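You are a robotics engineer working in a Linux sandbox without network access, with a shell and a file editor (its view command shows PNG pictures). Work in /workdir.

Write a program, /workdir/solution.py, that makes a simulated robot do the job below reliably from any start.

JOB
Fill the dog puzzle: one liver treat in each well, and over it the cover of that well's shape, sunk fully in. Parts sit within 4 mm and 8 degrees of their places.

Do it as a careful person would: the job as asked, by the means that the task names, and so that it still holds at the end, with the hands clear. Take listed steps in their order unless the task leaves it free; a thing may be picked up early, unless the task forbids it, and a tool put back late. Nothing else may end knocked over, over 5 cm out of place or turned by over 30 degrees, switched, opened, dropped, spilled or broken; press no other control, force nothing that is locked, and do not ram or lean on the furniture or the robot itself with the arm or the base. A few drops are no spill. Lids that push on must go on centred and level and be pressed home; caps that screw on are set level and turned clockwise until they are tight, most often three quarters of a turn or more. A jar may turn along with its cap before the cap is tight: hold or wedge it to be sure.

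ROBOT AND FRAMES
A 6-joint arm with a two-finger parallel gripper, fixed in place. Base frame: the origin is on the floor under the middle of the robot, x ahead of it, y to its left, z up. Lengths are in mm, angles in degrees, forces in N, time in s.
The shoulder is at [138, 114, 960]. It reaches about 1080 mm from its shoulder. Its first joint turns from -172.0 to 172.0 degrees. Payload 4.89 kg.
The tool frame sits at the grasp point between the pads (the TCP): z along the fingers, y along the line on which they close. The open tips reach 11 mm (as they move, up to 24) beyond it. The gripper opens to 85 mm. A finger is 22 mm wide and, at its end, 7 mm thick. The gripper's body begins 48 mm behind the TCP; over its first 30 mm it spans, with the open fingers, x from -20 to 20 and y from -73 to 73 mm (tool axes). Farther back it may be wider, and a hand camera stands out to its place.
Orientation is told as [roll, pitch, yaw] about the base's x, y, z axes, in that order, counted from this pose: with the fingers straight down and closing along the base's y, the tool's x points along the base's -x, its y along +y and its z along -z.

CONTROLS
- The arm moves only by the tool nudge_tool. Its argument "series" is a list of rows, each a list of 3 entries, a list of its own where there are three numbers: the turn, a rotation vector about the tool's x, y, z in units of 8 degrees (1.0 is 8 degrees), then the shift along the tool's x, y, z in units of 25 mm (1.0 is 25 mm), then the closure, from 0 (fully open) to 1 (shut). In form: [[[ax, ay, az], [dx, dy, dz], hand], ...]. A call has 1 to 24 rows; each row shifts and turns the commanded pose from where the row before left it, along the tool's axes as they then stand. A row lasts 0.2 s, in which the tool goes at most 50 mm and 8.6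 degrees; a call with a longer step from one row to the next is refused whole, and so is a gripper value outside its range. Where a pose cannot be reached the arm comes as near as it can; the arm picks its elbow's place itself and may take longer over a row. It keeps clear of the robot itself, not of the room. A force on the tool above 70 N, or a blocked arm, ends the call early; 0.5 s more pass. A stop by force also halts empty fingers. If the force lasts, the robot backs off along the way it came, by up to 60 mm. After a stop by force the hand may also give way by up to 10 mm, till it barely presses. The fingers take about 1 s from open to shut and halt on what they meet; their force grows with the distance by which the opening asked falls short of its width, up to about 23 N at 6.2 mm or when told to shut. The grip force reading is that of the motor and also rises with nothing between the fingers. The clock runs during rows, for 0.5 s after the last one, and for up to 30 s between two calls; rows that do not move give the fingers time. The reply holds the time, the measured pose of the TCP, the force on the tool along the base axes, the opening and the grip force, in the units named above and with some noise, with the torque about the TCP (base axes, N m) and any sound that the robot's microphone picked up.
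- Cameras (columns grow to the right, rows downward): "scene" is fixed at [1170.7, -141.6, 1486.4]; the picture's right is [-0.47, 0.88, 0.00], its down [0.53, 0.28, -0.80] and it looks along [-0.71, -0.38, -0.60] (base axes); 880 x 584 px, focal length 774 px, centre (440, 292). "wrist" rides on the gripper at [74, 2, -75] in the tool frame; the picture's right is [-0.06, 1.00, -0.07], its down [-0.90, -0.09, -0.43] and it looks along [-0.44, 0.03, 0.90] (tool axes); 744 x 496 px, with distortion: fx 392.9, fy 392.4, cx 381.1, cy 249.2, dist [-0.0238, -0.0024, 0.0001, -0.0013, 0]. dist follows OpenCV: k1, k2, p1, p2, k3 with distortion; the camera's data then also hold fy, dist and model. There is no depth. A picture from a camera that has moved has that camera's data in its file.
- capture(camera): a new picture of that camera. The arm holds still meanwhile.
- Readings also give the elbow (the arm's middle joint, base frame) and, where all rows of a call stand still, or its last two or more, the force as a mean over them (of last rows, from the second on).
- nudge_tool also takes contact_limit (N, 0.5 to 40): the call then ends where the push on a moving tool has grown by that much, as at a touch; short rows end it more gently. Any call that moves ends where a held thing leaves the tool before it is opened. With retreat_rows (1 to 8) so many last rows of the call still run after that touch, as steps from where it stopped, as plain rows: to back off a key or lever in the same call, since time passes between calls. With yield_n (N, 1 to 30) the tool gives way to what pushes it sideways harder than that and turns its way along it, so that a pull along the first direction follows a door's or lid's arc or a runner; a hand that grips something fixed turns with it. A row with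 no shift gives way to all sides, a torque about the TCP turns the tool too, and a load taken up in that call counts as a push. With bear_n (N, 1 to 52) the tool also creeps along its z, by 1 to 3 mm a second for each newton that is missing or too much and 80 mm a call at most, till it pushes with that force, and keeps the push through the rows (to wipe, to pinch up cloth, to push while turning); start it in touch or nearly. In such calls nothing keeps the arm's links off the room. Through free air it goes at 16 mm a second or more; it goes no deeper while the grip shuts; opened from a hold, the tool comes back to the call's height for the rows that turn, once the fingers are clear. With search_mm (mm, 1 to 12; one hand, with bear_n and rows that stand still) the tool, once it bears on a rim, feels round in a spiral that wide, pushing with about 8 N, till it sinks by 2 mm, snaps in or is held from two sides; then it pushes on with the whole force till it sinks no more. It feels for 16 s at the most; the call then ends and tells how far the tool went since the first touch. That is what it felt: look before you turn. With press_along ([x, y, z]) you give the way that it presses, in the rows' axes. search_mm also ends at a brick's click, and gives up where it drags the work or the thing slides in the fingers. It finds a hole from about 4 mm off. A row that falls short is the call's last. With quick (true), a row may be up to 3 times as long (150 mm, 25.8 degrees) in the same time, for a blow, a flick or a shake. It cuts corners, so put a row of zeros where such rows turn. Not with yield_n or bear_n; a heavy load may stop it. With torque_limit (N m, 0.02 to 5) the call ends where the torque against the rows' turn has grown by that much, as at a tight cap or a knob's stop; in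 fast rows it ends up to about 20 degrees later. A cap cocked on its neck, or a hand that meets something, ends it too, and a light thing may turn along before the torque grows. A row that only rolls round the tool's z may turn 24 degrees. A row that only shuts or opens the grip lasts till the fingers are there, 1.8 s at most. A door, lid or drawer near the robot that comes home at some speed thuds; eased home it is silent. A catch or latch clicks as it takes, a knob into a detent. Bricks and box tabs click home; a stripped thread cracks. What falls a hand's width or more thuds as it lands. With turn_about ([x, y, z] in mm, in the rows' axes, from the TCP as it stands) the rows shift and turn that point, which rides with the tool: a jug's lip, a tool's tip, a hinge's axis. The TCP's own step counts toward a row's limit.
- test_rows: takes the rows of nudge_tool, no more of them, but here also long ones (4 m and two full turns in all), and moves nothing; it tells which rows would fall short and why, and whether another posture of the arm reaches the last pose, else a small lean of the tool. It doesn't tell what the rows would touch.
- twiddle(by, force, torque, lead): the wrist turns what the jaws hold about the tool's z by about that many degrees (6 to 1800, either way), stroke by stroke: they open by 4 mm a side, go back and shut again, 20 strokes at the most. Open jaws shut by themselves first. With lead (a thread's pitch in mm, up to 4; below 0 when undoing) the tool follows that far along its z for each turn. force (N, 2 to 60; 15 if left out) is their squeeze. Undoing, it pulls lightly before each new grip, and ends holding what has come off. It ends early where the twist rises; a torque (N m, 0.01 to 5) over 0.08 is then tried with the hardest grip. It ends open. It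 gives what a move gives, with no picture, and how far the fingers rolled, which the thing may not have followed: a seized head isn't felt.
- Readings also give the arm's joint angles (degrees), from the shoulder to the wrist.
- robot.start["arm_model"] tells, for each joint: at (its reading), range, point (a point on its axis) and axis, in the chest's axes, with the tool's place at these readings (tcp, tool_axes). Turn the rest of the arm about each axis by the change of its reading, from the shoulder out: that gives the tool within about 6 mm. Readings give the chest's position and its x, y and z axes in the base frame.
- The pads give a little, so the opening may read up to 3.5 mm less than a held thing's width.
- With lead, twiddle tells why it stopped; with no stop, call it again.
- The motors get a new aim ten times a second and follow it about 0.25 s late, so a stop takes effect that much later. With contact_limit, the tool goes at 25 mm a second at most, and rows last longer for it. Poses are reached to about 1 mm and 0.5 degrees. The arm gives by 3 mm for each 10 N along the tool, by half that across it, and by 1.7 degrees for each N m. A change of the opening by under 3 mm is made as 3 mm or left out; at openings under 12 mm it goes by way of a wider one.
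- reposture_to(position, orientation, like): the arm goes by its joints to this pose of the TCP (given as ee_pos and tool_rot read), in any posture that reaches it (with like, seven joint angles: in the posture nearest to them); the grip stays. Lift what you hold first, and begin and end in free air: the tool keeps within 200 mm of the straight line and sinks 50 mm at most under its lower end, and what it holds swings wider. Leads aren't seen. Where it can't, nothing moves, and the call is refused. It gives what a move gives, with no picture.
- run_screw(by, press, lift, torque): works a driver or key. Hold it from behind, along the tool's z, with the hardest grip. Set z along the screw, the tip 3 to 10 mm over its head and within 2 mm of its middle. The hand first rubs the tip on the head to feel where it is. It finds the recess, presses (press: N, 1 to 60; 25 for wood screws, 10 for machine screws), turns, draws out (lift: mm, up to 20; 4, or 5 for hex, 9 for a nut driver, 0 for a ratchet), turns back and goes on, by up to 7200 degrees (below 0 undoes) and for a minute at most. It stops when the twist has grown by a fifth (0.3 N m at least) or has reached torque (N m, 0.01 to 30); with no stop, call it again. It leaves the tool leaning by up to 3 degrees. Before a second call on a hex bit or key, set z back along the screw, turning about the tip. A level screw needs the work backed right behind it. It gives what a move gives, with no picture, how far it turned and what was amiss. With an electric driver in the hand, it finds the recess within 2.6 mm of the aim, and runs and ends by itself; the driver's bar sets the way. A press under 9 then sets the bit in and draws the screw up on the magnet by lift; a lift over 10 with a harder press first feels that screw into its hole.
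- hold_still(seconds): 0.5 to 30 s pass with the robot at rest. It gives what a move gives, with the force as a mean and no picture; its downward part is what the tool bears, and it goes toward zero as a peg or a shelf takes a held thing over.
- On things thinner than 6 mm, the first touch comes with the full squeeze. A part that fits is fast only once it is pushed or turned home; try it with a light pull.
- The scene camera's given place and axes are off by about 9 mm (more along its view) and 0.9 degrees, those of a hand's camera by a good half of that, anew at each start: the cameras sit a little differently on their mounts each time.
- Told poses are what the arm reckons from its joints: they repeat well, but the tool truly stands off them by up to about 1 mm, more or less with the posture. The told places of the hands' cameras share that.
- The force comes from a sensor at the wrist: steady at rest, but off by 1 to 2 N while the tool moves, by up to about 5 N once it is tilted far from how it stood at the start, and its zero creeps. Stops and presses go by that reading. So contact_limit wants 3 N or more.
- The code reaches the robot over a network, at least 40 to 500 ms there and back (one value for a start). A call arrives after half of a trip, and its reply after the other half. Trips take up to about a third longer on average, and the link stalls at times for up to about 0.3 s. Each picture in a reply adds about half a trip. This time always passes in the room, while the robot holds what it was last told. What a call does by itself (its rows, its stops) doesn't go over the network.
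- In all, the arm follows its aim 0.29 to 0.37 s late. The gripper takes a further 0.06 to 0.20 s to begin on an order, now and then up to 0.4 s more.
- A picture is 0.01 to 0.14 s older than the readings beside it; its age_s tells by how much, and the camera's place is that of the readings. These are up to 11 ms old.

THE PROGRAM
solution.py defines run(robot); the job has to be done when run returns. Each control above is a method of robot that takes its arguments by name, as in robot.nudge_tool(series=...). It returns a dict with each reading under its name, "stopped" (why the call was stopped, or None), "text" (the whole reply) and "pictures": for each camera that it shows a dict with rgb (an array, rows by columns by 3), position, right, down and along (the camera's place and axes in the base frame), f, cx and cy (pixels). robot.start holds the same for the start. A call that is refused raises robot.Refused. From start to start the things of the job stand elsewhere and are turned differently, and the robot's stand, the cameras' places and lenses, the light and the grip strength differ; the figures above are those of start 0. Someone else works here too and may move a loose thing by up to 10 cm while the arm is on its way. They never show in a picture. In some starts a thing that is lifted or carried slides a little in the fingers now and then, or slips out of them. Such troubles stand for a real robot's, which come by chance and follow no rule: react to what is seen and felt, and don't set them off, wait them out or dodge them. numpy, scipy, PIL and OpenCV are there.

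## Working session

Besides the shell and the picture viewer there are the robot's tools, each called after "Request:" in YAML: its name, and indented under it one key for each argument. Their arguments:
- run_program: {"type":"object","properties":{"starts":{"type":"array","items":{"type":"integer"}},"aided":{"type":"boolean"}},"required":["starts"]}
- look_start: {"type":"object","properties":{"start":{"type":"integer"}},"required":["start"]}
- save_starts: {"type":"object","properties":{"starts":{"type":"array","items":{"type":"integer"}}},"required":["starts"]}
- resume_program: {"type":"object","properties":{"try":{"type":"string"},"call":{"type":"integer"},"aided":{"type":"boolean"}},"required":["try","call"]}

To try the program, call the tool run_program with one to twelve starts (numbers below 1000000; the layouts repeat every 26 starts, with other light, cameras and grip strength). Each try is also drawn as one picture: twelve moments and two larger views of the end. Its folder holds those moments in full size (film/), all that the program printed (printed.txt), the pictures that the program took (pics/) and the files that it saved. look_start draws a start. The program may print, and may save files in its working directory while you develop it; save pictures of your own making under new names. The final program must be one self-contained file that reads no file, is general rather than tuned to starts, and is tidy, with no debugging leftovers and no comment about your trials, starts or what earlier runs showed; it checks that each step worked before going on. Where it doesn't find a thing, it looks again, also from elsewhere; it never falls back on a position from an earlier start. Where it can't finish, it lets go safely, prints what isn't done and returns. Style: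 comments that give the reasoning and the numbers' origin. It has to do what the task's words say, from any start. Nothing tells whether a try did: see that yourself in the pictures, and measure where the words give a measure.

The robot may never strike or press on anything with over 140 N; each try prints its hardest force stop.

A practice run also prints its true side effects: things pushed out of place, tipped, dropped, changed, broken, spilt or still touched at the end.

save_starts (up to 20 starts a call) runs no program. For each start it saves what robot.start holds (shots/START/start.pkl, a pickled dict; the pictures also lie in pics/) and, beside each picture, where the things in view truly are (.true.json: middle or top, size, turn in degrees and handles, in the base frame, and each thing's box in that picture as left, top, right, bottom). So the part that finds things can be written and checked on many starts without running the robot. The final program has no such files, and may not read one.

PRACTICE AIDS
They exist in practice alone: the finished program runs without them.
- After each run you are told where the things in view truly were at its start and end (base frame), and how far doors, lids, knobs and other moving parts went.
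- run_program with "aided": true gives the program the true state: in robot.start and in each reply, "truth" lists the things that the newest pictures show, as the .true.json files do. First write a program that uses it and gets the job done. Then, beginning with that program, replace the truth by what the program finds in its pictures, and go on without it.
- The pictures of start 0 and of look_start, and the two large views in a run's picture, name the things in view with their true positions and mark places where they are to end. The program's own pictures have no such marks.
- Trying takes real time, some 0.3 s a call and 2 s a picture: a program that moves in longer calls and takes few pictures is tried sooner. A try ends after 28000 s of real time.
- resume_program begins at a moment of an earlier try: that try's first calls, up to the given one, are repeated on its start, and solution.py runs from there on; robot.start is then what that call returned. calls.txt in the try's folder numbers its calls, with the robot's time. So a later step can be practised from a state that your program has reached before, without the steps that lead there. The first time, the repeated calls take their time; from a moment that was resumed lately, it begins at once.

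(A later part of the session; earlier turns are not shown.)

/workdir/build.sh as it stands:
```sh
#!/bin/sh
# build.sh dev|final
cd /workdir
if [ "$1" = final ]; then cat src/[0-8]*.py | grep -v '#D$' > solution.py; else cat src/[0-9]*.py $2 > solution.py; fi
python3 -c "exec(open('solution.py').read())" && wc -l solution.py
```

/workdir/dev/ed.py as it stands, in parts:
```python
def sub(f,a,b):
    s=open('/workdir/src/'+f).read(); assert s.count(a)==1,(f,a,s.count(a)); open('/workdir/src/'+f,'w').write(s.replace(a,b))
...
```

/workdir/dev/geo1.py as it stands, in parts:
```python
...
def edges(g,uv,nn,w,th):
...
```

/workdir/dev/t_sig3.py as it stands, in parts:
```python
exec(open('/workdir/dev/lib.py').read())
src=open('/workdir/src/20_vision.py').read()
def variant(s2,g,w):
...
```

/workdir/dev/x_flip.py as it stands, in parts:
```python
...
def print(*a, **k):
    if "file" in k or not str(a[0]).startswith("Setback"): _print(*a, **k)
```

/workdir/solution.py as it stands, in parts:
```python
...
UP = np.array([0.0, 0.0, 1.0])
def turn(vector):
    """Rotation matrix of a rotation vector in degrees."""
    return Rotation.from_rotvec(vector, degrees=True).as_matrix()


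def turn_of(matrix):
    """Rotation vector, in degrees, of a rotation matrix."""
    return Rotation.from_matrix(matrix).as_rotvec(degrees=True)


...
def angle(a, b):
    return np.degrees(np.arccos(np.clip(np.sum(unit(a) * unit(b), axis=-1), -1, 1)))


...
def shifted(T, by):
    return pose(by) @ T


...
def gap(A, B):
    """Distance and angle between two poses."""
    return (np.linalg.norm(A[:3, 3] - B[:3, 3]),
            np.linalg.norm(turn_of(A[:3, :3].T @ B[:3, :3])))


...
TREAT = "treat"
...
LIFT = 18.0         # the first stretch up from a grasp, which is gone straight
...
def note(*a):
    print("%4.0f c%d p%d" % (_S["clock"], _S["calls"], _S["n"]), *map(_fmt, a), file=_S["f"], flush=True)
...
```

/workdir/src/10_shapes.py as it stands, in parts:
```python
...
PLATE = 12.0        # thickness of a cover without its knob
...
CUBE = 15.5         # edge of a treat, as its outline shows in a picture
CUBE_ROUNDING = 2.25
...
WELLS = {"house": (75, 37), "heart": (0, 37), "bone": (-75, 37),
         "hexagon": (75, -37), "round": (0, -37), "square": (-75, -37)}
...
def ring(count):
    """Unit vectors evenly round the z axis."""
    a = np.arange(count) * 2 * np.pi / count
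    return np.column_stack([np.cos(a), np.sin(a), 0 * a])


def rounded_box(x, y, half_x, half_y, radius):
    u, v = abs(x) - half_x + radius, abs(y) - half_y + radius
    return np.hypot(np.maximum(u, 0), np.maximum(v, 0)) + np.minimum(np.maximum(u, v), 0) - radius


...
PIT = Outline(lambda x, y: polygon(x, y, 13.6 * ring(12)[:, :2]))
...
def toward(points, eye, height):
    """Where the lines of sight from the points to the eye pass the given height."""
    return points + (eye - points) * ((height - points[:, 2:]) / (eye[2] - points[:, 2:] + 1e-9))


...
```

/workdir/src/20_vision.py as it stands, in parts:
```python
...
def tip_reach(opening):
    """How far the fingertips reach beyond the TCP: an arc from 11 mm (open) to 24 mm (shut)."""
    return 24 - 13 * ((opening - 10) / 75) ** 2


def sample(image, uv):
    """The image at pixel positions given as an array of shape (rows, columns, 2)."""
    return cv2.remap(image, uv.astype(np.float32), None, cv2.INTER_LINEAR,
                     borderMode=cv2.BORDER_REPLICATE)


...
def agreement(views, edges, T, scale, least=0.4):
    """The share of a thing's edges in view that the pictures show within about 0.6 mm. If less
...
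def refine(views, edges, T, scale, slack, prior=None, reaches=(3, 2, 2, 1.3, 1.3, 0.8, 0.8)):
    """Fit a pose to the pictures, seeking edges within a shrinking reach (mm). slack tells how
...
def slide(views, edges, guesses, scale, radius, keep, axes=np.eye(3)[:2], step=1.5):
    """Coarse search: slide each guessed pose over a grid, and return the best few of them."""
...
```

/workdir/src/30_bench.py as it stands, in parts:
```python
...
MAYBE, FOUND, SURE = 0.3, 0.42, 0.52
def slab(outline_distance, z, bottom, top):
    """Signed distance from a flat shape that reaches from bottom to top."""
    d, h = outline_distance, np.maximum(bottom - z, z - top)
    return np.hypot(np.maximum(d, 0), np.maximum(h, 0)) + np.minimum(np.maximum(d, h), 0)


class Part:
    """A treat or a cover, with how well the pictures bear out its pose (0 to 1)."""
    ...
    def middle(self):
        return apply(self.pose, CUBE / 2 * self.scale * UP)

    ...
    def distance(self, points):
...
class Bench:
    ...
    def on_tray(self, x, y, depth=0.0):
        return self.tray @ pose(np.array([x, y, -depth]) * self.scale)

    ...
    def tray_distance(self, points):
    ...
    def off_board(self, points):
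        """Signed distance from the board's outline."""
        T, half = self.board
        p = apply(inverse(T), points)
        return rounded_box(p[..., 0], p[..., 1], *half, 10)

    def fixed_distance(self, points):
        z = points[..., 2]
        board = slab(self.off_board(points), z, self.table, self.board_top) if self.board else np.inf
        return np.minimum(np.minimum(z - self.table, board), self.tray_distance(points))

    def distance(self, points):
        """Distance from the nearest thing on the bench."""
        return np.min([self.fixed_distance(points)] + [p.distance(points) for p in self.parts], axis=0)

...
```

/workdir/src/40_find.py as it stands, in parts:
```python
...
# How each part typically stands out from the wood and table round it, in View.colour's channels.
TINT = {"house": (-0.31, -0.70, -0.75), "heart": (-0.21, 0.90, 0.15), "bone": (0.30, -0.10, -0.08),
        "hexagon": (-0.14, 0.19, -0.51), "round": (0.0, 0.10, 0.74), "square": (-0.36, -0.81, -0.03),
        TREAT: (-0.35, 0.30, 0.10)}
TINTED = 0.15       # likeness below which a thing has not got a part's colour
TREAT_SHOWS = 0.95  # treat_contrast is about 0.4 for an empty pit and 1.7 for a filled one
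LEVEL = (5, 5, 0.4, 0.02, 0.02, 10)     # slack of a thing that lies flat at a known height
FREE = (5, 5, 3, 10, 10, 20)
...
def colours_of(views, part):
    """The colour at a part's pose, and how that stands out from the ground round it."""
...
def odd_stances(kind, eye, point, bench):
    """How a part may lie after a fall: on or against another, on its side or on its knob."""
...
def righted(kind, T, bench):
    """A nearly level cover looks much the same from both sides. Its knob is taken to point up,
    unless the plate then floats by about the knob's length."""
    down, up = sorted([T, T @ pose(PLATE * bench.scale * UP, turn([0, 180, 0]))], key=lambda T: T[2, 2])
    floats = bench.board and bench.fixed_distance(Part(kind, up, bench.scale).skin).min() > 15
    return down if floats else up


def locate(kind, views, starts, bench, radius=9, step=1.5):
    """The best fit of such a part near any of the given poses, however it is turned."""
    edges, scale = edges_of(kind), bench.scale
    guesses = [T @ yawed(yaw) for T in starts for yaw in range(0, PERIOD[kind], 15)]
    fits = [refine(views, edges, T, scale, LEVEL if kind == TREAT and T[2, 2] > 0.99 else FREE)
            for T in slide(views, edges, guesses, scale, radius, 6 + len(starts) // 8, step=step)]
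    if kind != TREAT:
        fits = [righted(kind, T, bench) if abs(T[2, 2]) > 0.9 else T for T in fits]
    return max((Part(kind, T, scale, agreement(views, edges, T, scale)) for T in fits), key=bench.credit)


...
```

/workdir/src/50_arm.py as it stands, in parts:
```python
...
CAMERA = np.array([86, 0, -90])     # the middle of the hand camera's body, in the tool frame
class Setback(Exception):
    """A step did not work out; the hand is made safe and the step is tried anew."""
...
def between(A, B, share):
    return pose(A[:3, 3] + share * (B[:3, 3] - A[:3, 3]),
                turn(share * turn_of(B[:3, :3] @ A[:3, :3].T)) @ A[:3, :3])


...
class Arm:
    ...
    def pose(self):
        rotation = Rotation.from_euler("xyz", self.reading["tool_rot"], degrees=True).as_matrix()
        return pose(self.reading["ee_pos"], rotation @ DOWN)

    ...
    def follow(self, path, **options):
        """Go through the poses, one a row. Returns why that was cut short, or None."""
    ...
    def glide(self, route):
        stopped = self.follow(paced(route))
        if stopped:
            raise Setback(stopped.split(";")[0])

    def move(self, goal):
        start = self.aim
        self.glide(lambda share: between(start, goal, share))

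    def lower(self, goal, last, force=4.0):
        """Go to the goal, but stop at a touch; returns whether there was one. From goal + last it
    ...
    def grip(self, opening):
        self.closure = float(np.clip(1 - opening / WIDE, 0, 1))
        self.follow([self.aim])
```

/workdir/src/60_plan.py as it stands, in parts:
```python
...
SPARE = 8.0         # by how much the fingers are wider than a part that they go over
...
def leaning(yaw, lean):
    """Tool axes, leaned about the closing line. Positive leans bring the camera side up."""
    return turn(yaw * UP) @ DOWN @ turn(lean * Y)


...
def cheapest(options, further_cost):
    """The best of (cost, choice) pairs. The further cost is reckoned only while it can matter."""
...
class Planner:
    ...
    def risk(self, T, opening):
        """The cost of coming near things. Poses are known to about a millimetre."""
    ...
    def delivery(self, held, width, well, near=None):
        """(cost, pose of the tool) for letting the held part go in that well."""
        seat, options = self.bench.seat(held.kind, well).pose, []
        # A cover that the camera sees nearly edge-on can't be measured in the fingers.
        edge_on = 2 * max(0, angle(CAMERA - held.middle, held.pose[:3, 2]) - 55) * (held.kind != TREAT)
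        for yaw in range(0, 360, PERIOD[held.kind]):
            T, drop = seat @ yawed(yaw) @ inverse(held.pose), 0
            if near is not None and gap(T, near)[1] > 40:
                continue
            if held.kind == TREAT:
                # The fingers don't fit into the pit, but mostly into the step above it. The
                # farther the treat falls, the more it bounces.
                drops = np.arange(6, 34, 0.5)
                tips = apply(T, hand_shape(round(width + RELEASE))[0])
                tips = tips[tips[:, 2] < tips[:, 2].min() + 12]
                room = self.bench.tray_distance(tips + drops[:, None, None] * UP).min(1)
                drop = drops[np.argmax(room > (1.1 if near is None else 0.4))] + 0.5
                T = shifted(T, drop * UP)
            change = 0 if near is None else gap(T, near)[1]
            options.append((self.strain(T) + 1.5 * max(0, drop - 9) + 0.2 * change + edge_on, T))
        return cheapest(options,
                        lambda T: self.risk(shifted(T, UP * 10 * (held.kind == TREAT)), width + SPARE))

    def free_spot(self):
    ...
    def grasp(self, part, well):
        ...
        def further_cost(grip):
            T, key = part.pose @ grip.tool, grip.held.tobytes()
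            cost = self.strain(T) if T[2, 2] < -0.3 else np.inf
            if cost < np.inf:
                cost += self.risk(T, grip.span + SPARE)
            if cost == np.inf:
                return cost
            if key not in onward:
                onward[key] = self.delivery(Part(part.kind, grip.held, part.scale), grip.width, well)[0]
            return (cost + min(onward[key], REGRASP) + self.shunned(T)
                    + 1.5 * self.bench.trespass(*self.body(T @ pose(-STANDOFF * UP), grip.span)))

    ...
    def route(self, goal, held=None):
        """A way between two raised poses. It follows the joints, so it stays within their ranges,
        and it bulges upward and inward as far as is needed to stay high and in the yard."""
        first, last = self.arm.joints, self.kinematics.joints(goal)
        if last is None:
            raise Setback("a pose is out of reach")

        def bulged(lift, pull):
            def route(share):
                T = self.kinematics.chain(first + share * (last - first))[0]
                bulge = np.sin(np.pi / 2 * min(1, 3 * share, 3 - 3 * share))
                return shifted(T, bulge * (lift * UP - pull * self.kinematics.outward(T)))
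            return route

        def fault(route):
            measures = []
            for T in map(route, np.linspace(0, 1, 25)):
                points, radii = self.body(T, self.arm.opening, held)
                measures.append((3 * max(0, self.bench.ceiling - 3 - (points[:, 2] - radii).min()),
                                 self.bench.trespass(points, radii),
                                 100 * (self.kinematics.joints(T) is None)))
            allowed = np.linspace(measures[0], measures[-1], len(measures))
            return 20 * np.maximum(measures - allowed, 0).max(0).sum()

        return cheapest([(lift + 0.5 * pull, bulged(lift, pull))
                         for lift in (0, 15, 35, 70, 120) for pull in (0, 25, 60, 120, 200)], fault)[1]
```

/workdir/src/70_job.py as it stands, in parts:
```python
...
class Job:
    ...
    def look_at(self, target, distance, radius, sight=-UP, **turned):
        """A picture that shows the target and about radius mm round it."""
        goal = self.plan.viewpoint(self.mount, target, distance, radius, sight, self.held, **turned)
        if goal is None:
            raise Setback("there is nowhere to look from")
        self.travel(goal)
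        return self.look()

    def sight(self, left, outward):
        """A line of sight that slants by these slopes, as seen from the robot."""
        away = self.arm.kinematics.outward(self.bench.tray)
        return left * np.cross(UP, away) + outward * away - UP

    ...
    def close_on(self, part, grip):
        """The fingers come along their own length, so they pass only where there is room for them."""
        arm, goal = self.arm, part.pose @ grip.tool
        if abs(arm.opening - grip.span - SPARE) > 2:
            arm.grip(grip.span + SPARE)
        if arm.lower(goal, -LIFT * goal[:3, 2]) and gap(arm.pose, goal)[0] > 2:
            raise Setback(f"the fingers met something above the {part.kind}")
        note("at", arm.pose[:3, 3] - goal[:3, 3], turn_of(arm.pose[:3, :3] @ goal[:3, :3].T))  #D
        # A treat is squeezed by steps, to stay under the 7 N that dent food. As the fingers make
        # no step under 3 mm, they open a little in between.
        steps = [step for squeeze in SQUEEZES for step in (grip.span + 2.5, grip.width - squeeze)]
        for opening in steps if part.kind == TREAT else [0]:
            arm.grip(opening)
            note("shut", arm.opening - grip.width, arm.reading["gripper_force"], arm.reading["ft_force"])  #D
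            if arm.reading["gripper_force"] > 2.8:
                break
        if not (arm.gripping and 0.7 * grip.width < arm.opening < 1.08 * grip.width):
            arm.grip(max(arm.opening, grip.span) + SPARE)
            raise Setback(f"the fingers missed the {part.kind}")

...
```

```bash
cd /workdir && for r in runs/029_*; do echo $r; grep -h " shut " $r/log.txt | awk '{printf "%s/%s ",$5,$6}'; echo; done
```

```text
runs/029_start108
2.39/0.10 -0.51/3.00 2.39/0.00 -0.51/3.40 2.09/0.00 -0.81/3.70 2.09/0.10 -0.81/3.90 2.09/0.00 -0.81/4.30 2.09/0.10 -0.81/4.00 -0.51/40.00 -0.51/39.70 -0.51/39.70 -17.11/32.10 -0.51/40.30 -0.51/40.00 -0.51/39.60 
runs/029_start109
2.70/0.10 -0.20/2.40 2.70/0.20 -0.70/3.80 2.20/0.10 -0.20/2.60 2.70/0.10 -0.70/3.80 2.20/0.00 -0.20/2.40 2.70/0.10 -0.70/4.10 2.20/0.10 -0.20/2.10 2.70/0.00 -0.70/3.70 5.30/0.10 -0.20/2.60 5.30/0.10 -0.70/3.90 5.30/0.10 -0.20/2.90 -0.20/21.80 -0.20/21.70 -0.20/21.90 -0.20/21.60 -0.20/21.50 -0.20/21.80 -0.20/21.50 
runs/029_start110
2.26/0.00 -1.64/0.00 2.26/0.00 -2.44/0.10 2.26/0.00 -2.44/0.00 2.26/0.10 -4.54/0.10 2.26/0.00 -0.34/3.60 2.26/0.10 -0.34/3.00 2.26/0.00 -0.34/3.80 2.26/0.00 -0.34/3.80 2.26/0.10 -0.34/3.90 2.26/0.00 -0.34/4.20 -0.34/39.90 -0.34/40.00 -0.34/39.70 -0.34/40.00 -0.34/40.00 -0.34/39.70 -0.34/39.50 
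runs/029_start113
2.13/0.00 -0.27/3.20 2.63/0.00 -0.27/3.60 2.63/0.10 -0.27/2.70 2.63/0.00 -0.57/5.30 2.13/0.10 -0.27/3.70 2.63/0.00 -0.27/2.80 2.63/0.00 -0.57/5.20 2.13/0.10 -0.27/3.30 -0.27/30.80 -0.27/30.90 -0.27/31.00 -0.27/30.60 -0.27/31.10 -0.27/30.80 -0.27/30.90 
runs/029_start28
2.07/0.00 -0.73/5.00 2.07/0.10 -0.73/4.70 2.07/0.00 -1.73/0.00 2.07/0.00 -3.53/0.00 2.47/0.40 -3.53/0.10 2.47/0.50 -4.53/0.00 2.07/0.00 6.27/0.00 2.07/0.10 -1.73/0.00 2.07/0.00 -2.13/2.00 2.47/0.10 -2.83/11.10 2.47/0.10 -1.43/0.30 2.47/0.00 -2.13/0.40 2.47/0.00 -3.53/0.10 2.77/0.80 -4.23/0.10 2.07/0.00 -0.73/4.60 2.07/0.10 -0.73/4.00 2.07/0.00 -0.73/3.80 -0.33/44.00 -0.33/44.00 -0.33/43.70 -0.33/43.70 -0.33/43.60 -0.33/43.80 -0.33/43.60 
runs/029_start57
2.60/0.00 -0.60/3.10 2.20/0.10 -0.60/4.10 2.20/0.10 -0.60/4.10 2.20/0.00 -0.60/4.10 5.40/0.10 -0.60/4.30 5.40/0.00 -0.60/4.10 -0.20/42.10 -0.20/42.10 -0.20/41.90 -0.20/41.70 -0.20/42.20 -0.20/42.00 -0.20/42.10 
```

```bash
cd /workdir && for r in runs/02[789]_*; do awk '$4=="part"{k=$5; t=$0} $4=="grip"{w=$6} $4=="at" && k=="treat"{gsub(/\]/,"",$7); n=split(t,a,"TRUE"); split(a[2],b," "); gsub(/\]/,"",b[3]); printf "%s/%s ",$7,b[3]} END{print w}' $r/log.txt; done; sed -n 90,125p runs/029_start28/log.txt | cut -c1-170
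```

```text
-0.22/0.50 0.77/0.70 0.17/0.40 -0.41/0.40 -0.93/0.40 -0.42/0.40 15.95
0.12/-1.40 0.06/-0.80 -0.04/-1.30 0.95/-0.90 -0.10/-0.60 0.24/-0.90 15.99
0.76/1.00 0.03/0.60 0.46/0.60 -0.68/0.70 0.13/0.30 0.27/0.40 14.98
0.01/0.70 0.10/0.70 -0.13/0.70 -0.04/0.60 0.38/1.00 0.29/1.00 14.89
-0.85/-0.20 -0.39/-0.00 -0.13/-0.20 -0.07/-0.10 -0.30/-0.10 0.36/0.10 17.16
0.67/0.40 0.67/0.30 -0.99/0.40 -0.07/0.40 1.00/0.00 -0.08/0.30 15.02
-0.88/0.60 0.56/0.50 0.66/0.30 0.37/0.40 -1.11/0.80 0.21/-0.60 15.55
0.20/-0.90 -0.72/-0.80 0.41/-0.60 -0.00/-0.40 0.26/-0.70 -0.25/-0.20 0.52/-0.70 -0.24/-0.70 16.70
0.07/-0.00 0.03/0.00 0.49/0.20 0.47/-0.20 0.34/-0.30 -0.19/-0.70 -0.28/-0.90 -0.54/-0.20 0.30/0.40 0.55/0.20 14.91
-0.09/-0.50 0.46/-0.70 0.30/-0.20 -0.06/-0.80 0.08/-0.20 0.77/-0.60 -0.10/-0.30 15.33
0.40/-0.80 -0.40/-0.70 -0.55/-0.40 0.40/-0.80 0.42/-0.70 0.37/-0.40 17.11
0.30/0.10 -0.30/-0.40 0.24/-0.60 -0.38/-0.90 0.21/-0.40 -0.21/-0.30 15.00
0.18/0.20 0.34/-0.60 0.49/-0.60 0.11/-0.10 -0.38/-0.40 0.31/-0.50 0.55/-0.00 17.24
0.02/-0.50 -0.74/-0.50 0.69/-0.30 0.47/-0.10 -0.76/-0.50 0.49/-0.30 15.07
-0.36/-0.00 -0.36/-0.10 1.17/-0.40 0.17/-0.50 0.69/-0.70 -0.31/-0.30 0.11/-0.20 -0.08/0.60 15.03
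-0.05/-1.50 -0.26/-1.50 -0.20/-1.40 -0.31/-1.30 -0.33/-1.60 0.43/-1.40 15.00
 263 c150 p47 track 0.88 <0.3 0.3 0.7 y0.0 t0.0> [0.90 0.14]
 263 c150 p47 survey False [<554.1 -533.3 766.7 y-169.7 t0.0> [242.00 130.00]] [bon 0.78 [1.30 -0.70 0.40] dy-0 t12] [rou 0.76 [1.30 -0.00 -1.60] dy0 t17] [hex 0.70 [1.60
 282 c154 p48 part treat 0.86 0.86 0.99 <550.6 -453.6 767.0 y44.3 t0.0> TRUE [0.40 -0.40 -0.50] dy-0 t0
 284 c156 p49 part treat 0.84 0.83 1.00 <550.5 -453.5 766.7 y43.2 t0.0> TRUE [0.50 -0.50 -0.30] dy1 t0
 284 c156 p49 grip 4.57 15.03 <547.8 -450.6 799.7 y133.2 t0.0> [-54.37 36.91 94.30 131.20 90.00 -7.57] 0.08
 289 c157 p49 at [-1.00 -0.24 -0.31] [0.28 -0.01 0.31]
 290 c158 p49 shut 2.07 0.00 [0.40 0.20 -0.10]
 291 c159 p49 shut -0.73 4.60 [0.30 0.30 -0.20]
 293 c160 p49 deliver hexagon 5.78 <491.4 -520.5 816.6 y91.3 t0.0>
 296 c162 p50 held 0.95 [-0.17 0.00 0.05] [0.00 0.01 -0.00] TRUE [0.60 -0.50 -0.40] dy1 t9 9.60 14.30
 296 c162 p50 track 0.89 <-0.5 -0.4 -0.4 y0.0 t0.0> [0.02 0.01]
 296 c162 p50 pit hexagon 0.29 TRUE [3.10 -71.30 -0.50] dy-16 t0
 298 c164 p51 held 0.96 [-0.09 0.00 0.12] [0.00 -0.01 -0.00] TRUE [-0.40 -0.40 -0.70] dy0 t1 0.31 14.30
 298 c164 p51 track 0.89 <0.0 0.0 0.2 y0.0 t0.0> [0.23 0.02]
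 301 c165 p51 drop <0.0 -0.5 12.8 y-179.9 t0.2>
 302 c166 p51 open 2.07 0.00
 306 c170 p53 track 0.92 <0.2 -0.1 -0.4 y-0.0 t0.0> [0.02 0.01]
 306 c170 p53 pit hexagon 1.62 TRUE [0.20 -1.40 -0.40] dy10 t0
 306 c170 p53 result TRUE [0.20 -1.40 -0.40] dy10 t0
 315 c175 p55 odd 0.86 0.88 <501.6 -420.7 767.2 y4.5 t6.2>
 315 c175 p55 part treat 0.86 0.89 1.00 <501.2 -421.7 766.7 y4.0 t0.0> TRUE [0.80 0.70 -0.20] dy-0 t0
 318 c177 p56 part treat 0.85 0.85 1.00 <501.1 -421.5 766.7 y3.9 t0.0> TRUE [0.90 0.50 -0.20] dy0 t0
 318 c177 p56 grip 0.00 15.03 <501.1 -421.5 799.7 y-176.1 t0.0> [-56.39 31.44 104.35 135.79 90.00 -60.31] 0.00
 323 c178 p56 at [0.07 0.04 0.11] [-0.01 0.20 -0.02]
 324 c179 p56 shut 2.07 0.10 [-0.10 0.00 -0.20]
 325 c180 p56 shut -0.73 4.00 [-0.40 -0.10 -0.10]
 327 c181 p56 deliver round 4.06 <562.3 -523.0 815.4 y-178.7 t0.0>
 329 c183 p57 held 0.91 [-0.15 0.00 -0.01] [0.00 0.01 -0.00] TRUE [0.80 -0.40 -1.50] dy-0 t1 0.30 14.30
 329 c183 p57 track 0.93 <0.2 1.0 -0.1 y-0.0 t0.0> [0.00 0.00]
 329 c183 p57 pit round 0.25 TRUE [-70.00 -2.10 -0.30] dy10 t0
 331 c185 p58 held 0.91 [-0.05 0.00 0.06] [0.00 -0.01 -0.00] TRUE [0.70 -0.10 -0.80] dy-0 t0 0.07 14.30
 331 c185 p58 track 0.93 <0.0 0.1 -0.0 y0.0 t0.0> [0.11 0.04]
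 334 c186 p58 drop <-0.2 0.5 11.0 y179.9 t0.1>
 336 c187 p58 open 2.07 0.10
 340 c191 p60 track 0.93 <-0.1 -0.2 -0.0 y-0.0 t0.0> [0.00 0.00]
 340 c191 p60 pit round 1.39 TRUE [0.90 -2.20 -0.20] dy8 t0
```

```bash
cd /workdir && cat dev/ed.py && python3 - <<'E'
exec(open('dev/ed.py').read())
sub('70_job.py','''        if arm.lower(goal, -LIFT * goal[:3, 2]) and gap(arm.pose, goal)[0] > 2:
            raise Setback(f"the fingers met something above the {part.kind}")
''','''        touched = arm.lower(goal, -LIFT * goal[:3, 2])
        if touched and gap(arm.pose, goal)[0] > 2:
            raise Setback(f"the fingers met something above the {part.kind}")
        # The arm may stop a millimetre high, and the pads would then ride up a treat's edges.
        high = arm.pose[2, 3] - goal[2, 3]
        if part.kind == TREAT and high > 0.4 and not touched:
            note("high", high)  #D
            arm.follow([shifted(arm.aim, -high * UP)])
''')
sub('50_arm.py','''    def move(self, goal):
        start = self.aim
        self.glide(lambda share: between(start, goal, share))

''','')
E
grep -n "\.move(" src/*.py; ./build.sh final; awk 'length>100{print NR": "length}' solution.py | wc -l; awk 'length>100{print NR": "$0}' solution.py; python3 -m pyflakes solution.py 2>&1 | head; python3 - <<'E'
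import re,ast
s=open('/workdir/solution.py').read()
t=ast.parse(s)
names=set()
for n in ast.walk(t):
    if isinstance(n,(ast.FunctionDef,ast.ClassDef)): names.add(n.name)
for n in t.body:
    if isinstance(n,ast.Assign):
        for x in ast.walk(n.targets[0]):
            if isinstance(x,ast.Name): names.add(x.id)
print([n for n in names if len(re.findall(r'\b'+n+r'\b',s))<2])
E
```

```text
def sub(f,a,b):
    s=open('/workdir/src/'+f).read(); assert s.count(a)==1,(f,a,s.count(a)); open('/workdir/src/'+f,'w').write(s.replace(a,b))
def cut(f,a,b,new):
    s=open('/workdir/src/'+f).read(); i=s.index(a); j=s.index(b,i) if b else len(s); open('/workdir/src/'+f,'w').write(s[:i]+new+s[j:])
1793 solution.py
38
175:             pieces += [(rim.points + middle, rim.tangents), (pit[seen] + middle, PIT.tangents[seen])]
350:         xx, xy, yy = np.moveaxis(sample(self.tensor, uv[:, None] + steps[:, None] * normals[:, None]),
513:         away = np.r_[0, 0, 0, np.degrees(np.cross(UP, T[:3, 2])), 0, off[:3, 3], turn_of(off[:3, :3])]
562:             return self.scale * slab(rounded_box(x, y, CUBE / 2, CUBE / 2, CUBE_ROUNDING), z, 0, CUBE)
610:             if np.hypot(*off[:2, 3]) < aside and abs(off[2, 3]) < high and angle(off[:3, 2], UP) < tilt:
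646:         board = slab(self.off_board(points), z, self.table, self.board_top) if self.board else np.inf
651:         return np.min([self.fixed_distance(points)] + [p.distance(points) for p in self.parts], axis=0)
671:         "hexagon": (-0.14, 0.19, -0.51), "round": (0.0, 0.10, 0.74), "square": (-0.36, -0.81, -0.03),
765:     """The pose of a part whose middle is seen along that line of sight, if it lies at that height."""
795:     down, up = sorted([T, T @ pose(PLATE * bench.scale * UP, turn([0, 180, 0]))], key=lambda T: T[2, 2])
808:     return max((Part(kind, T, scale, agreement(views, edges, T, scale)) for T in fits), key=bench.credit)
842:         if any(part.distance(toward(point[None], eye, part.middle[2])) < 2 for part in known + tried):
867:     livers = [colours_of([view], part)[0] for part in parts if part.kind == TREAT and part.match > SURE
890:         ends, sides = cv2.blur(np.maximum(across, 0), (1, 115)), cv2.blur(np.maximum(-across, 0), (231, 1))
966:         tool = pose(second + self.wrist * link + self.hand * z, np.column_stack([x, np.cross(z, x), z]))
975:     """The hand in the tool frame, as points on the fingers and balls for the rest: (points, radii)."""
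999:     effort = np.cumsum([0] + [max(np.divide(gap(a, b), (42, 7.2))) for a, b in zip(poses, poses[1:])])
1028:         """Empty fingers come to within a millimetre of the opening asked, and then bear no force."""
1061:         count, slow = int(max(np.divide(gap(start, above), (5, 4)))) + 1, int(np.linalg.norm(last) / 2)
1071:         self.follow([self.aim] * 8, bear_n=force, press_along=(-self.aim[2, :3]).tolist(), **options)
1145:                 tool = pose(middle, leaning(yaw, lean)) @ pose((depth + skew / 2 - tip_reach(width)) * UP)
1221:         edge_on = 2 * max(0, angle(CAMERA - held.middle, held.pose[:3, 2]) - 55) * (held.kind != TREAT)
1238:                         lambda T: self.risk(shifted(T, UP * 10 * (held.kind == TREAT)), width + SPARE))
1247:         return spots[np.argmax(np.minimum(np.min(room, axis=0), 55) - 0.15 * np.maximum(far - 830, 0)
1267:             return cost if cost == np.inf else cost + self.risk(shifted(T, 2 * UP), self.arm.opening + SPARE)
1284:                 onward[key] = self.delivery(Part(part.kind, grip.held, part.scale), grip.width, well)[0]
1295:         tilts = [np.eye(3)] + [turn(lean * axis) for lean in (10, 20, 32, 45, 58) for axis in ring(8)]
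1300:         for R, stretch in product((tilt @ R for tilt in tilts for R in upright), (1, 1.2, 1.5, 2.5)):
1343:                          for lift in (0, 15, 35, 70, 120) for pull in (0, 25, 60, 120, 200)], fault)[1]
1410:         """Places where the tray may be: by the scene camera, and failing that all along the reach."""
1453:         views = [self.look_at(bench.tray[:3, 3], 420, 170, self.sight(left, 0)) for left in (0.2, -0.2)]
1475:         if first_views:     # the tray now shows all over the picture, which settles the camera's roll
1511:             odd = locate(kind, views, odd_stances(kind, eye, point, bench), bench, radius=18, step=2)
1525:         if fit.kind == TREAT and (fit.match < FOUND or np.linalg.norm(fit.middle - before.middle) > 2.2):
1534:         """The likeliest such part; of the treats first any on the tray, last those hard to get at."""
1596:         """Set the part's nearest neighbour aside, if it is near enough to be in the fingers' way."""
1604:         """The fingers come along their own length, so they pass only where there is room for them."""
1712:                 close = [self.look_at(bench.on_tray(*WELLS[well])[:3, 3], 210, 60, self.sight(left, 0.1))
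python3.13: No module named pyflakes
['run']
```

```bash
cd /workdir && cp solution.py dev/before_tidy.py && cp -r src dev/src_before_tidy && python3 - <<'E'
exec(open('dev/ed.py').read())
sub('10_shapes.py','''            pieces += [(rim.points + middle, rim.tangents), (pit[seen] + middle, PIT.tangents[seen])]
''','''            pieces += [(rim.points + middle, rim.tangents),
                       (pit[seen] + middle, PIT.tangents[seen])]
''')
sub('20_vision.py','''        xx, xy, yy = np.moveaxis(sample(self.tensor, uv[:, None] + steps[:, None] * normals[:, None]),
                                 -1, 0)
''','''        lines = uv[:, None] + steps[:, None] * normals[:, None]
        xx, xy, yy = np.moveaxis(sample(self.tensor, lines), -1, 0)
''')
sub('20_vision.py','''        away = np.r_[0, 0, 0, np.degrees(np.cross(UP, T[:3, 2])), 0, off[:3, 3], turn_of(off[:3, :3])]
''','''        away = np.r_[0, 0, 0, np.degrees(np.cross(UP, T[:3, 2])), 0,
                     off[:3, 3], turn_of(off[:3, :3])]
''')
sub('30_bench.py','''            return self.scale * slab(rounded_box(x, y, CUBE / 2, CUBE / 2, CUBE_ROUNDING), z, 0, CUBE)
''','''            square = rounded_box(x, y, CUBE / 2, CUBE / 2, CUBE_ROUNDING)
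            return self.scale * slab(square, z, 0, CUBE)
''')
sub('30_bench.py','''            if np.hypot(*off[:2, 3]) < aside and abs(off[2, 3]) < high and angle(off[:3, 2], UP) < tilt:
''','''            if (np.hypot(*off[:2, 3]) < aside and abs(off[2, 3]) < high
                    and angle(off[:3, 2], UP) < tilt):
''')
sub('30_bench.py','''        board = slab(self.off_board(points), z, self.table, self.board_top) if self.board else np.inf
        return np.minimum(np.minimum(z - self.table, board), self.tray_distance(points))
''','''        distances = [z - self.table, self.tray_distance(points)]
        if self.board:
            distances.append(slab(self.off_board(points), z, self.table, self.board_top))
        return np.min(distances, axis=0)
''')
sub('30_bench.py','''        return np.min([self.fixed_distance(points)] + [p.distance(points) for p in self.parts], axis=0)
''','''        distances = [self.fixed_distance(points)] + [part.distance(points) for part in self.parts]
        return np.min(distances, axis=0)
''')
sub('40_find.py','''TINT = {"house": (-0.31, -0.70, -0.75), "heart": (-0.21, 0.90, 0.15), "bone": (0.30, -0.10, -0.08),
        "hexagon": (-0.14, 0.19, -0.51), "round": (0.0, 0.10, 0.74), "square": (-0.36, -0.81, -0.03),
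        TREAT: (-0.35, 0.30, 0.10)}
''','''TINT = {"house": (-0.31, -0.70, -0.75), "heart": (-0.21, 0.90, 0.15), "bone": (0.30, -0.10, -0.08),
        "hexagon": (-0.14, 0.19, -0.51), "round": (0.0, 0.10, 0.74),
        "square": (-0.36, -0.81, -0.03), TREAT: (-0.35, 0.30, 0.10)}
''')
sub('40_find.py','"""The pose of a part whose middle is seen along that line of sight, if it lies at that height."""',
 '"""The pose of a part that lies at that height, with its middle on that line of sight."""')
sub('40_find.py','''    down, up = sorted([T, T @ pose(PLATE * bench.scale * UP, turn([0, 180, 0]))], key=lambda T: T[2, 2])
''','''    flipped = T @ pose(PLATE * bench.scale * UP, turn([0, 180, 0]))
    down, up = sorted([T, flipped], key=lambda T: T[2, 2])
''')
sub('40_find.py','''    fits = [refine(views, edges, T, scale, LEVEL if kind == TREAT and T[2, 2] > 0.99 else FREE)
            for T in slide(views, edges, guesses, scale, radius, 6 + len(starts) // 8, step=step)]
    if kind != TREAT:
        fits = [righted(kind, T, bench) if abs(T[2, 2]) > 0.9 else T for T in fits]
    return max((Part(kind, T, scale, agreement(views, edges, T, scale)) for T in fits), key=bench.credit)
''','''    poses = [refine(views, edges, T, scale, LEVEL if kind == TREAT and T[2, 2] > 0.99 else FREE)
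             for T in slide(views, edges, guesses, scale, radius, 6 + len(starts) // 8, step=step)]
    if kind != TREAT:
        poses = [righted(kind, T, bench) if abs(T[2, 2]) > 0.9 else T for T in poses]
    fits = [Part(kind, T, scale, agreement(views, edges, T, scale)) for T in poses]
    return max(fits, key=bench.credit)
''')
sub('40_find.py','''        if any(part.distance(toward(point[None], eye, part.middle[2])) < 2 for part in known + tried):
''','''        if any(part.distance(toward(point[None], eye, part.middle[2])) < 2
               for part in known + tried):
''')
sub('40_find.py','''    livers = [colours_of([view], part)[0] for part in parts if part.kind == TREAT and part.match > SURE
''','''    livers = [colours_of([view], part)[0]
              for part in parts if part.kind == TREAT and part.match > SURE
''')
sub('40_find.py','''        ends, sides = cv2.blur(np.maximum(across, 0), (1, 115)), cv2.blur(np.maximum(-across, 0), (231, 1))
''','''        ends = cv2.blur(np.maximum(across, 0), (1, 115))
        sides = cv2.blur(np.maximum(-across, 0), (231, 1))
''')
sub('50_arm.py','''        tool = pose(second + self.wrist * link + self.hand * z, np.column_stack([x, np.cross(z, x), z]))
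''','''        tool = pose(second + self.wrist * link + self.hand * z,
                    np.column_stack([x, np.cross(z, x), z]))
''')
sub('50_arm.py','"""The hand in the tool frame, as points on the fingers and balls for the rest: (points, radii)."""',
 '"""The hand in the tool frame as (points, radii): points on the fingers, balls for the rest."""')
sub('50_arm.py','''    effort = np.cumsum([0] + [max(np.divide(gap(a, b), (42, 7.2))) for a, b in zip(poses, poses[1:])])
''','''    effort = np.cumsum([0] + [max(np.divide(gap(a, b), (42, 7.2)))
                              for a, b in zip(poses, poses[1:])])
''')
sub('50_arm.py','"""Empty fingers come to within a millimetre of the opening asked, and then bear no force."""',
 '"""Empty fingers come to within a millimetre of the opening asked, and bear no force."""')
sub('50_arm.py','''        count, slow = int(max(np.divide(gap(start, above), (5, 4)))) + 1, int(np.linalg.norm(last) / 2)
''','''        count = int(max(np.divide(gap(start, above), (5, 4)))) + 1
        slow = int(np.linalg.norm(last) / 2)
''')
sub('50_arm.py','''        self.follow([self.aim] * 8, bear_n=force, press_along=(-self.aim[2, :3]).tolist(), **options)
''','''        down = (-self.aim[2, :3]).tolist()
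        self.follow([self.aim] * 8, bear_n=force, press_along=down, **options)
''')
sub('60_plan.py','''                tool = pose(middle, leaning(yaw, lean)) @ pose((depth + skew / 2 - tip_reach(width)) * UP)
''','''                back = tip_reach(width) - depth - skew / 2
                tool = pose(middle, leaning(yaw, lean)) @ pose(-back * UP)
''')
sub('60_plan.py','''        edge_on = 2 * max(0, angle(CAMERA - held.middle, held.pose[:3, 2]) - 55) * (held.kind != TREAT)
''','''        slant = angle(CAMERA - held.middle, held.pose[:3, 2])
        edge_on = 0 if held.kind == TREAT else 2 * max(0, slant - 55)
''')
sub('60_plan.py','''        return cheapest(options,
                        lambda T: self.risk(shifted(T, UP * 10 * (held.kind == TREAT)), width + SPARE))
''','''        clear = 10 * (held.kind == TREAT)     # the fingertips' room in the step is settled above
        return cheapest(options, lambda T: self.risk(shifted(T, clear * UP), width + SPARE))
''')
sub('60_plan.py','''        return spots[np.argmax(np.minimum(np.min(room, axis=0), 55) - 0.15 * np.maximum(far - 830, 0)
                               - 0.01 * np.linalg.norm(spots - self.arm.pose[:3, 3], axis=1))]
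''','''        merit = (np.minimum(np.min(room, axis=0), 55) - 0.15 * np.maximum(far - 830, 0)
                 - 0.01 * np.linalg.norm(spots - self.arm.pose[:3, 3], axis=1))
        return spots[np.argmax(merit)]
''')
sub('60_plan.py','''            return cost if cost == np.inf else cost + self.risk(shifted(T, 2 * UP), self.arm.opening + SPARE)
''','''            if cost < np.inf:
                cost += self.risk(shifted(T, 2 * UP), self.arm.opening + SPARE)
            return cost
''')
sub('60_plan.py','''                onward[key] = self.delivery(Part(part.kind, grip.held, part.scale), grip.width, well)[0]
''','''                held = Part(part.kind, grip.held, part.scale)
                onward[key] = self.delivery(held, grip.width, well)[0]
''')
sub('60_plan.py','''        tilts = [np.eye(3)] + [turn(lean * axis) for lean in (10, 20, 32, 45, 58) for axis in ring(8)]
''','''        tilts = [np.eye(3)]
        tilts += [turn(lean * axis) for lean in (10, 20, 32, 45, 58) for axis in ring(8)]
''')
sub('60_plan.py','''        for R, stretch in product((tilt @ R for tilt in tilts for R in upright), (1, 1.2, 1.5, 2.5)):
''','''        for R, stretch in product((tilt @ R for tilt in tilts for R in upright),
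                                  (1, 1.2, 1.5, 2.5)):
''')
sub('60_plan.py','''        return cheapest([(lift + 0.5 * pull, bulged(lift, pull))
                         for lift in (0, 15, 35, 70, 120) for pull in (0, 25, 60, 120, 200)], fault)[1]
''','''        options = [(lift + 0.5 * pull, bulged(lift, pull))
                   for lift in (0, 15, 35, 70, 120) for pull in (0, 25, 60, 120, 200)]
        return cheapest(options, fault)[1]
''')
sub('70_job.py','"""Places where the tray may be: by the scene camera, and failing that all along the reach."""',
 '"""Where the tray may be: by the scene camera, and failing that all along the reach."""')
sub('70_job.py','''        views = [self.look_at(bench.tray[:3, 3], 420, 170, self.sight(left, 0)) for left in (0.2, -0.2)]
''','''        views = [self.look_at(bench.tray[:3, 3], 420, 170, self.sight(left, 0))
                 for left in (0.2, -0.2)]
''')
sub('70_job.py','''        if first_views:     # the tray now shows all over the picture, which settles the camera's roll
''','''        if first_views:     # the tray now shows all over the picture: that settles the lens's roll
''')
sub('70_job.py','''            odd = locate(kind, views, odd_stances(kind, eye, point, bench), bench, radius=18, step=2)
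''','''            fallen = odd_stances(kind, eye, point, bench)
            odd = locate(kind, views, fallen, bench, radius=18, step=2)
''')
sub('70_job.py','''        if fit.kind == TREAT and (fit.match < FOUND or np.linalg.norm(fit.middle - before.middle) > 2.2):
''','''        slid = np.linalg.norm(fit.middle - before.middle)
        if fit.kind == TREAT and (fit.match < FOUND or slid > 2.2):
''')
sub('70_job.py','"""The likeliest such part; of the treats first any on the tray, last those hard to get at."""',
 '"""The likeliest such part; of the treats first any on the tray, last the hemmed-in."""')
sub('70_job.py','''"""Set the part's nearest neighbour aside, if it is near enough to be in the fingers' way."""''',
 '''"""Set the part's nearest neighbour aside, if that may be in the fingers' way."""''')
sub('70_job.py','"""The fingers come along their own length, so they pass only where there is room for them."""',
 '"""The fingers come along their own length, so they pass only where they have room."""')
sub('70_job.py','''                close = [self.look_at(bench.on_tray(*WELLS[well])[:3, 3], 210, 60, self.sight(left, 0.1))
                         for left in (0.5, -0.5)]
''','''                middle = bench.on_tray(*WELLS[well])[:3, 3]
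                close = [self.look_at(middle, 210, 60, self.sight(left, 0.1))
                         for left in (0.5, -0.5)]
''')
E
./build.sh final; awk 'length>100{print NR": "$0}' solution.py; grep -nE "note\(|keep\(\"|truth|#D" solution.py; ./build.sh dev
```

```text
1822 solution.py
1890 solution.py
```

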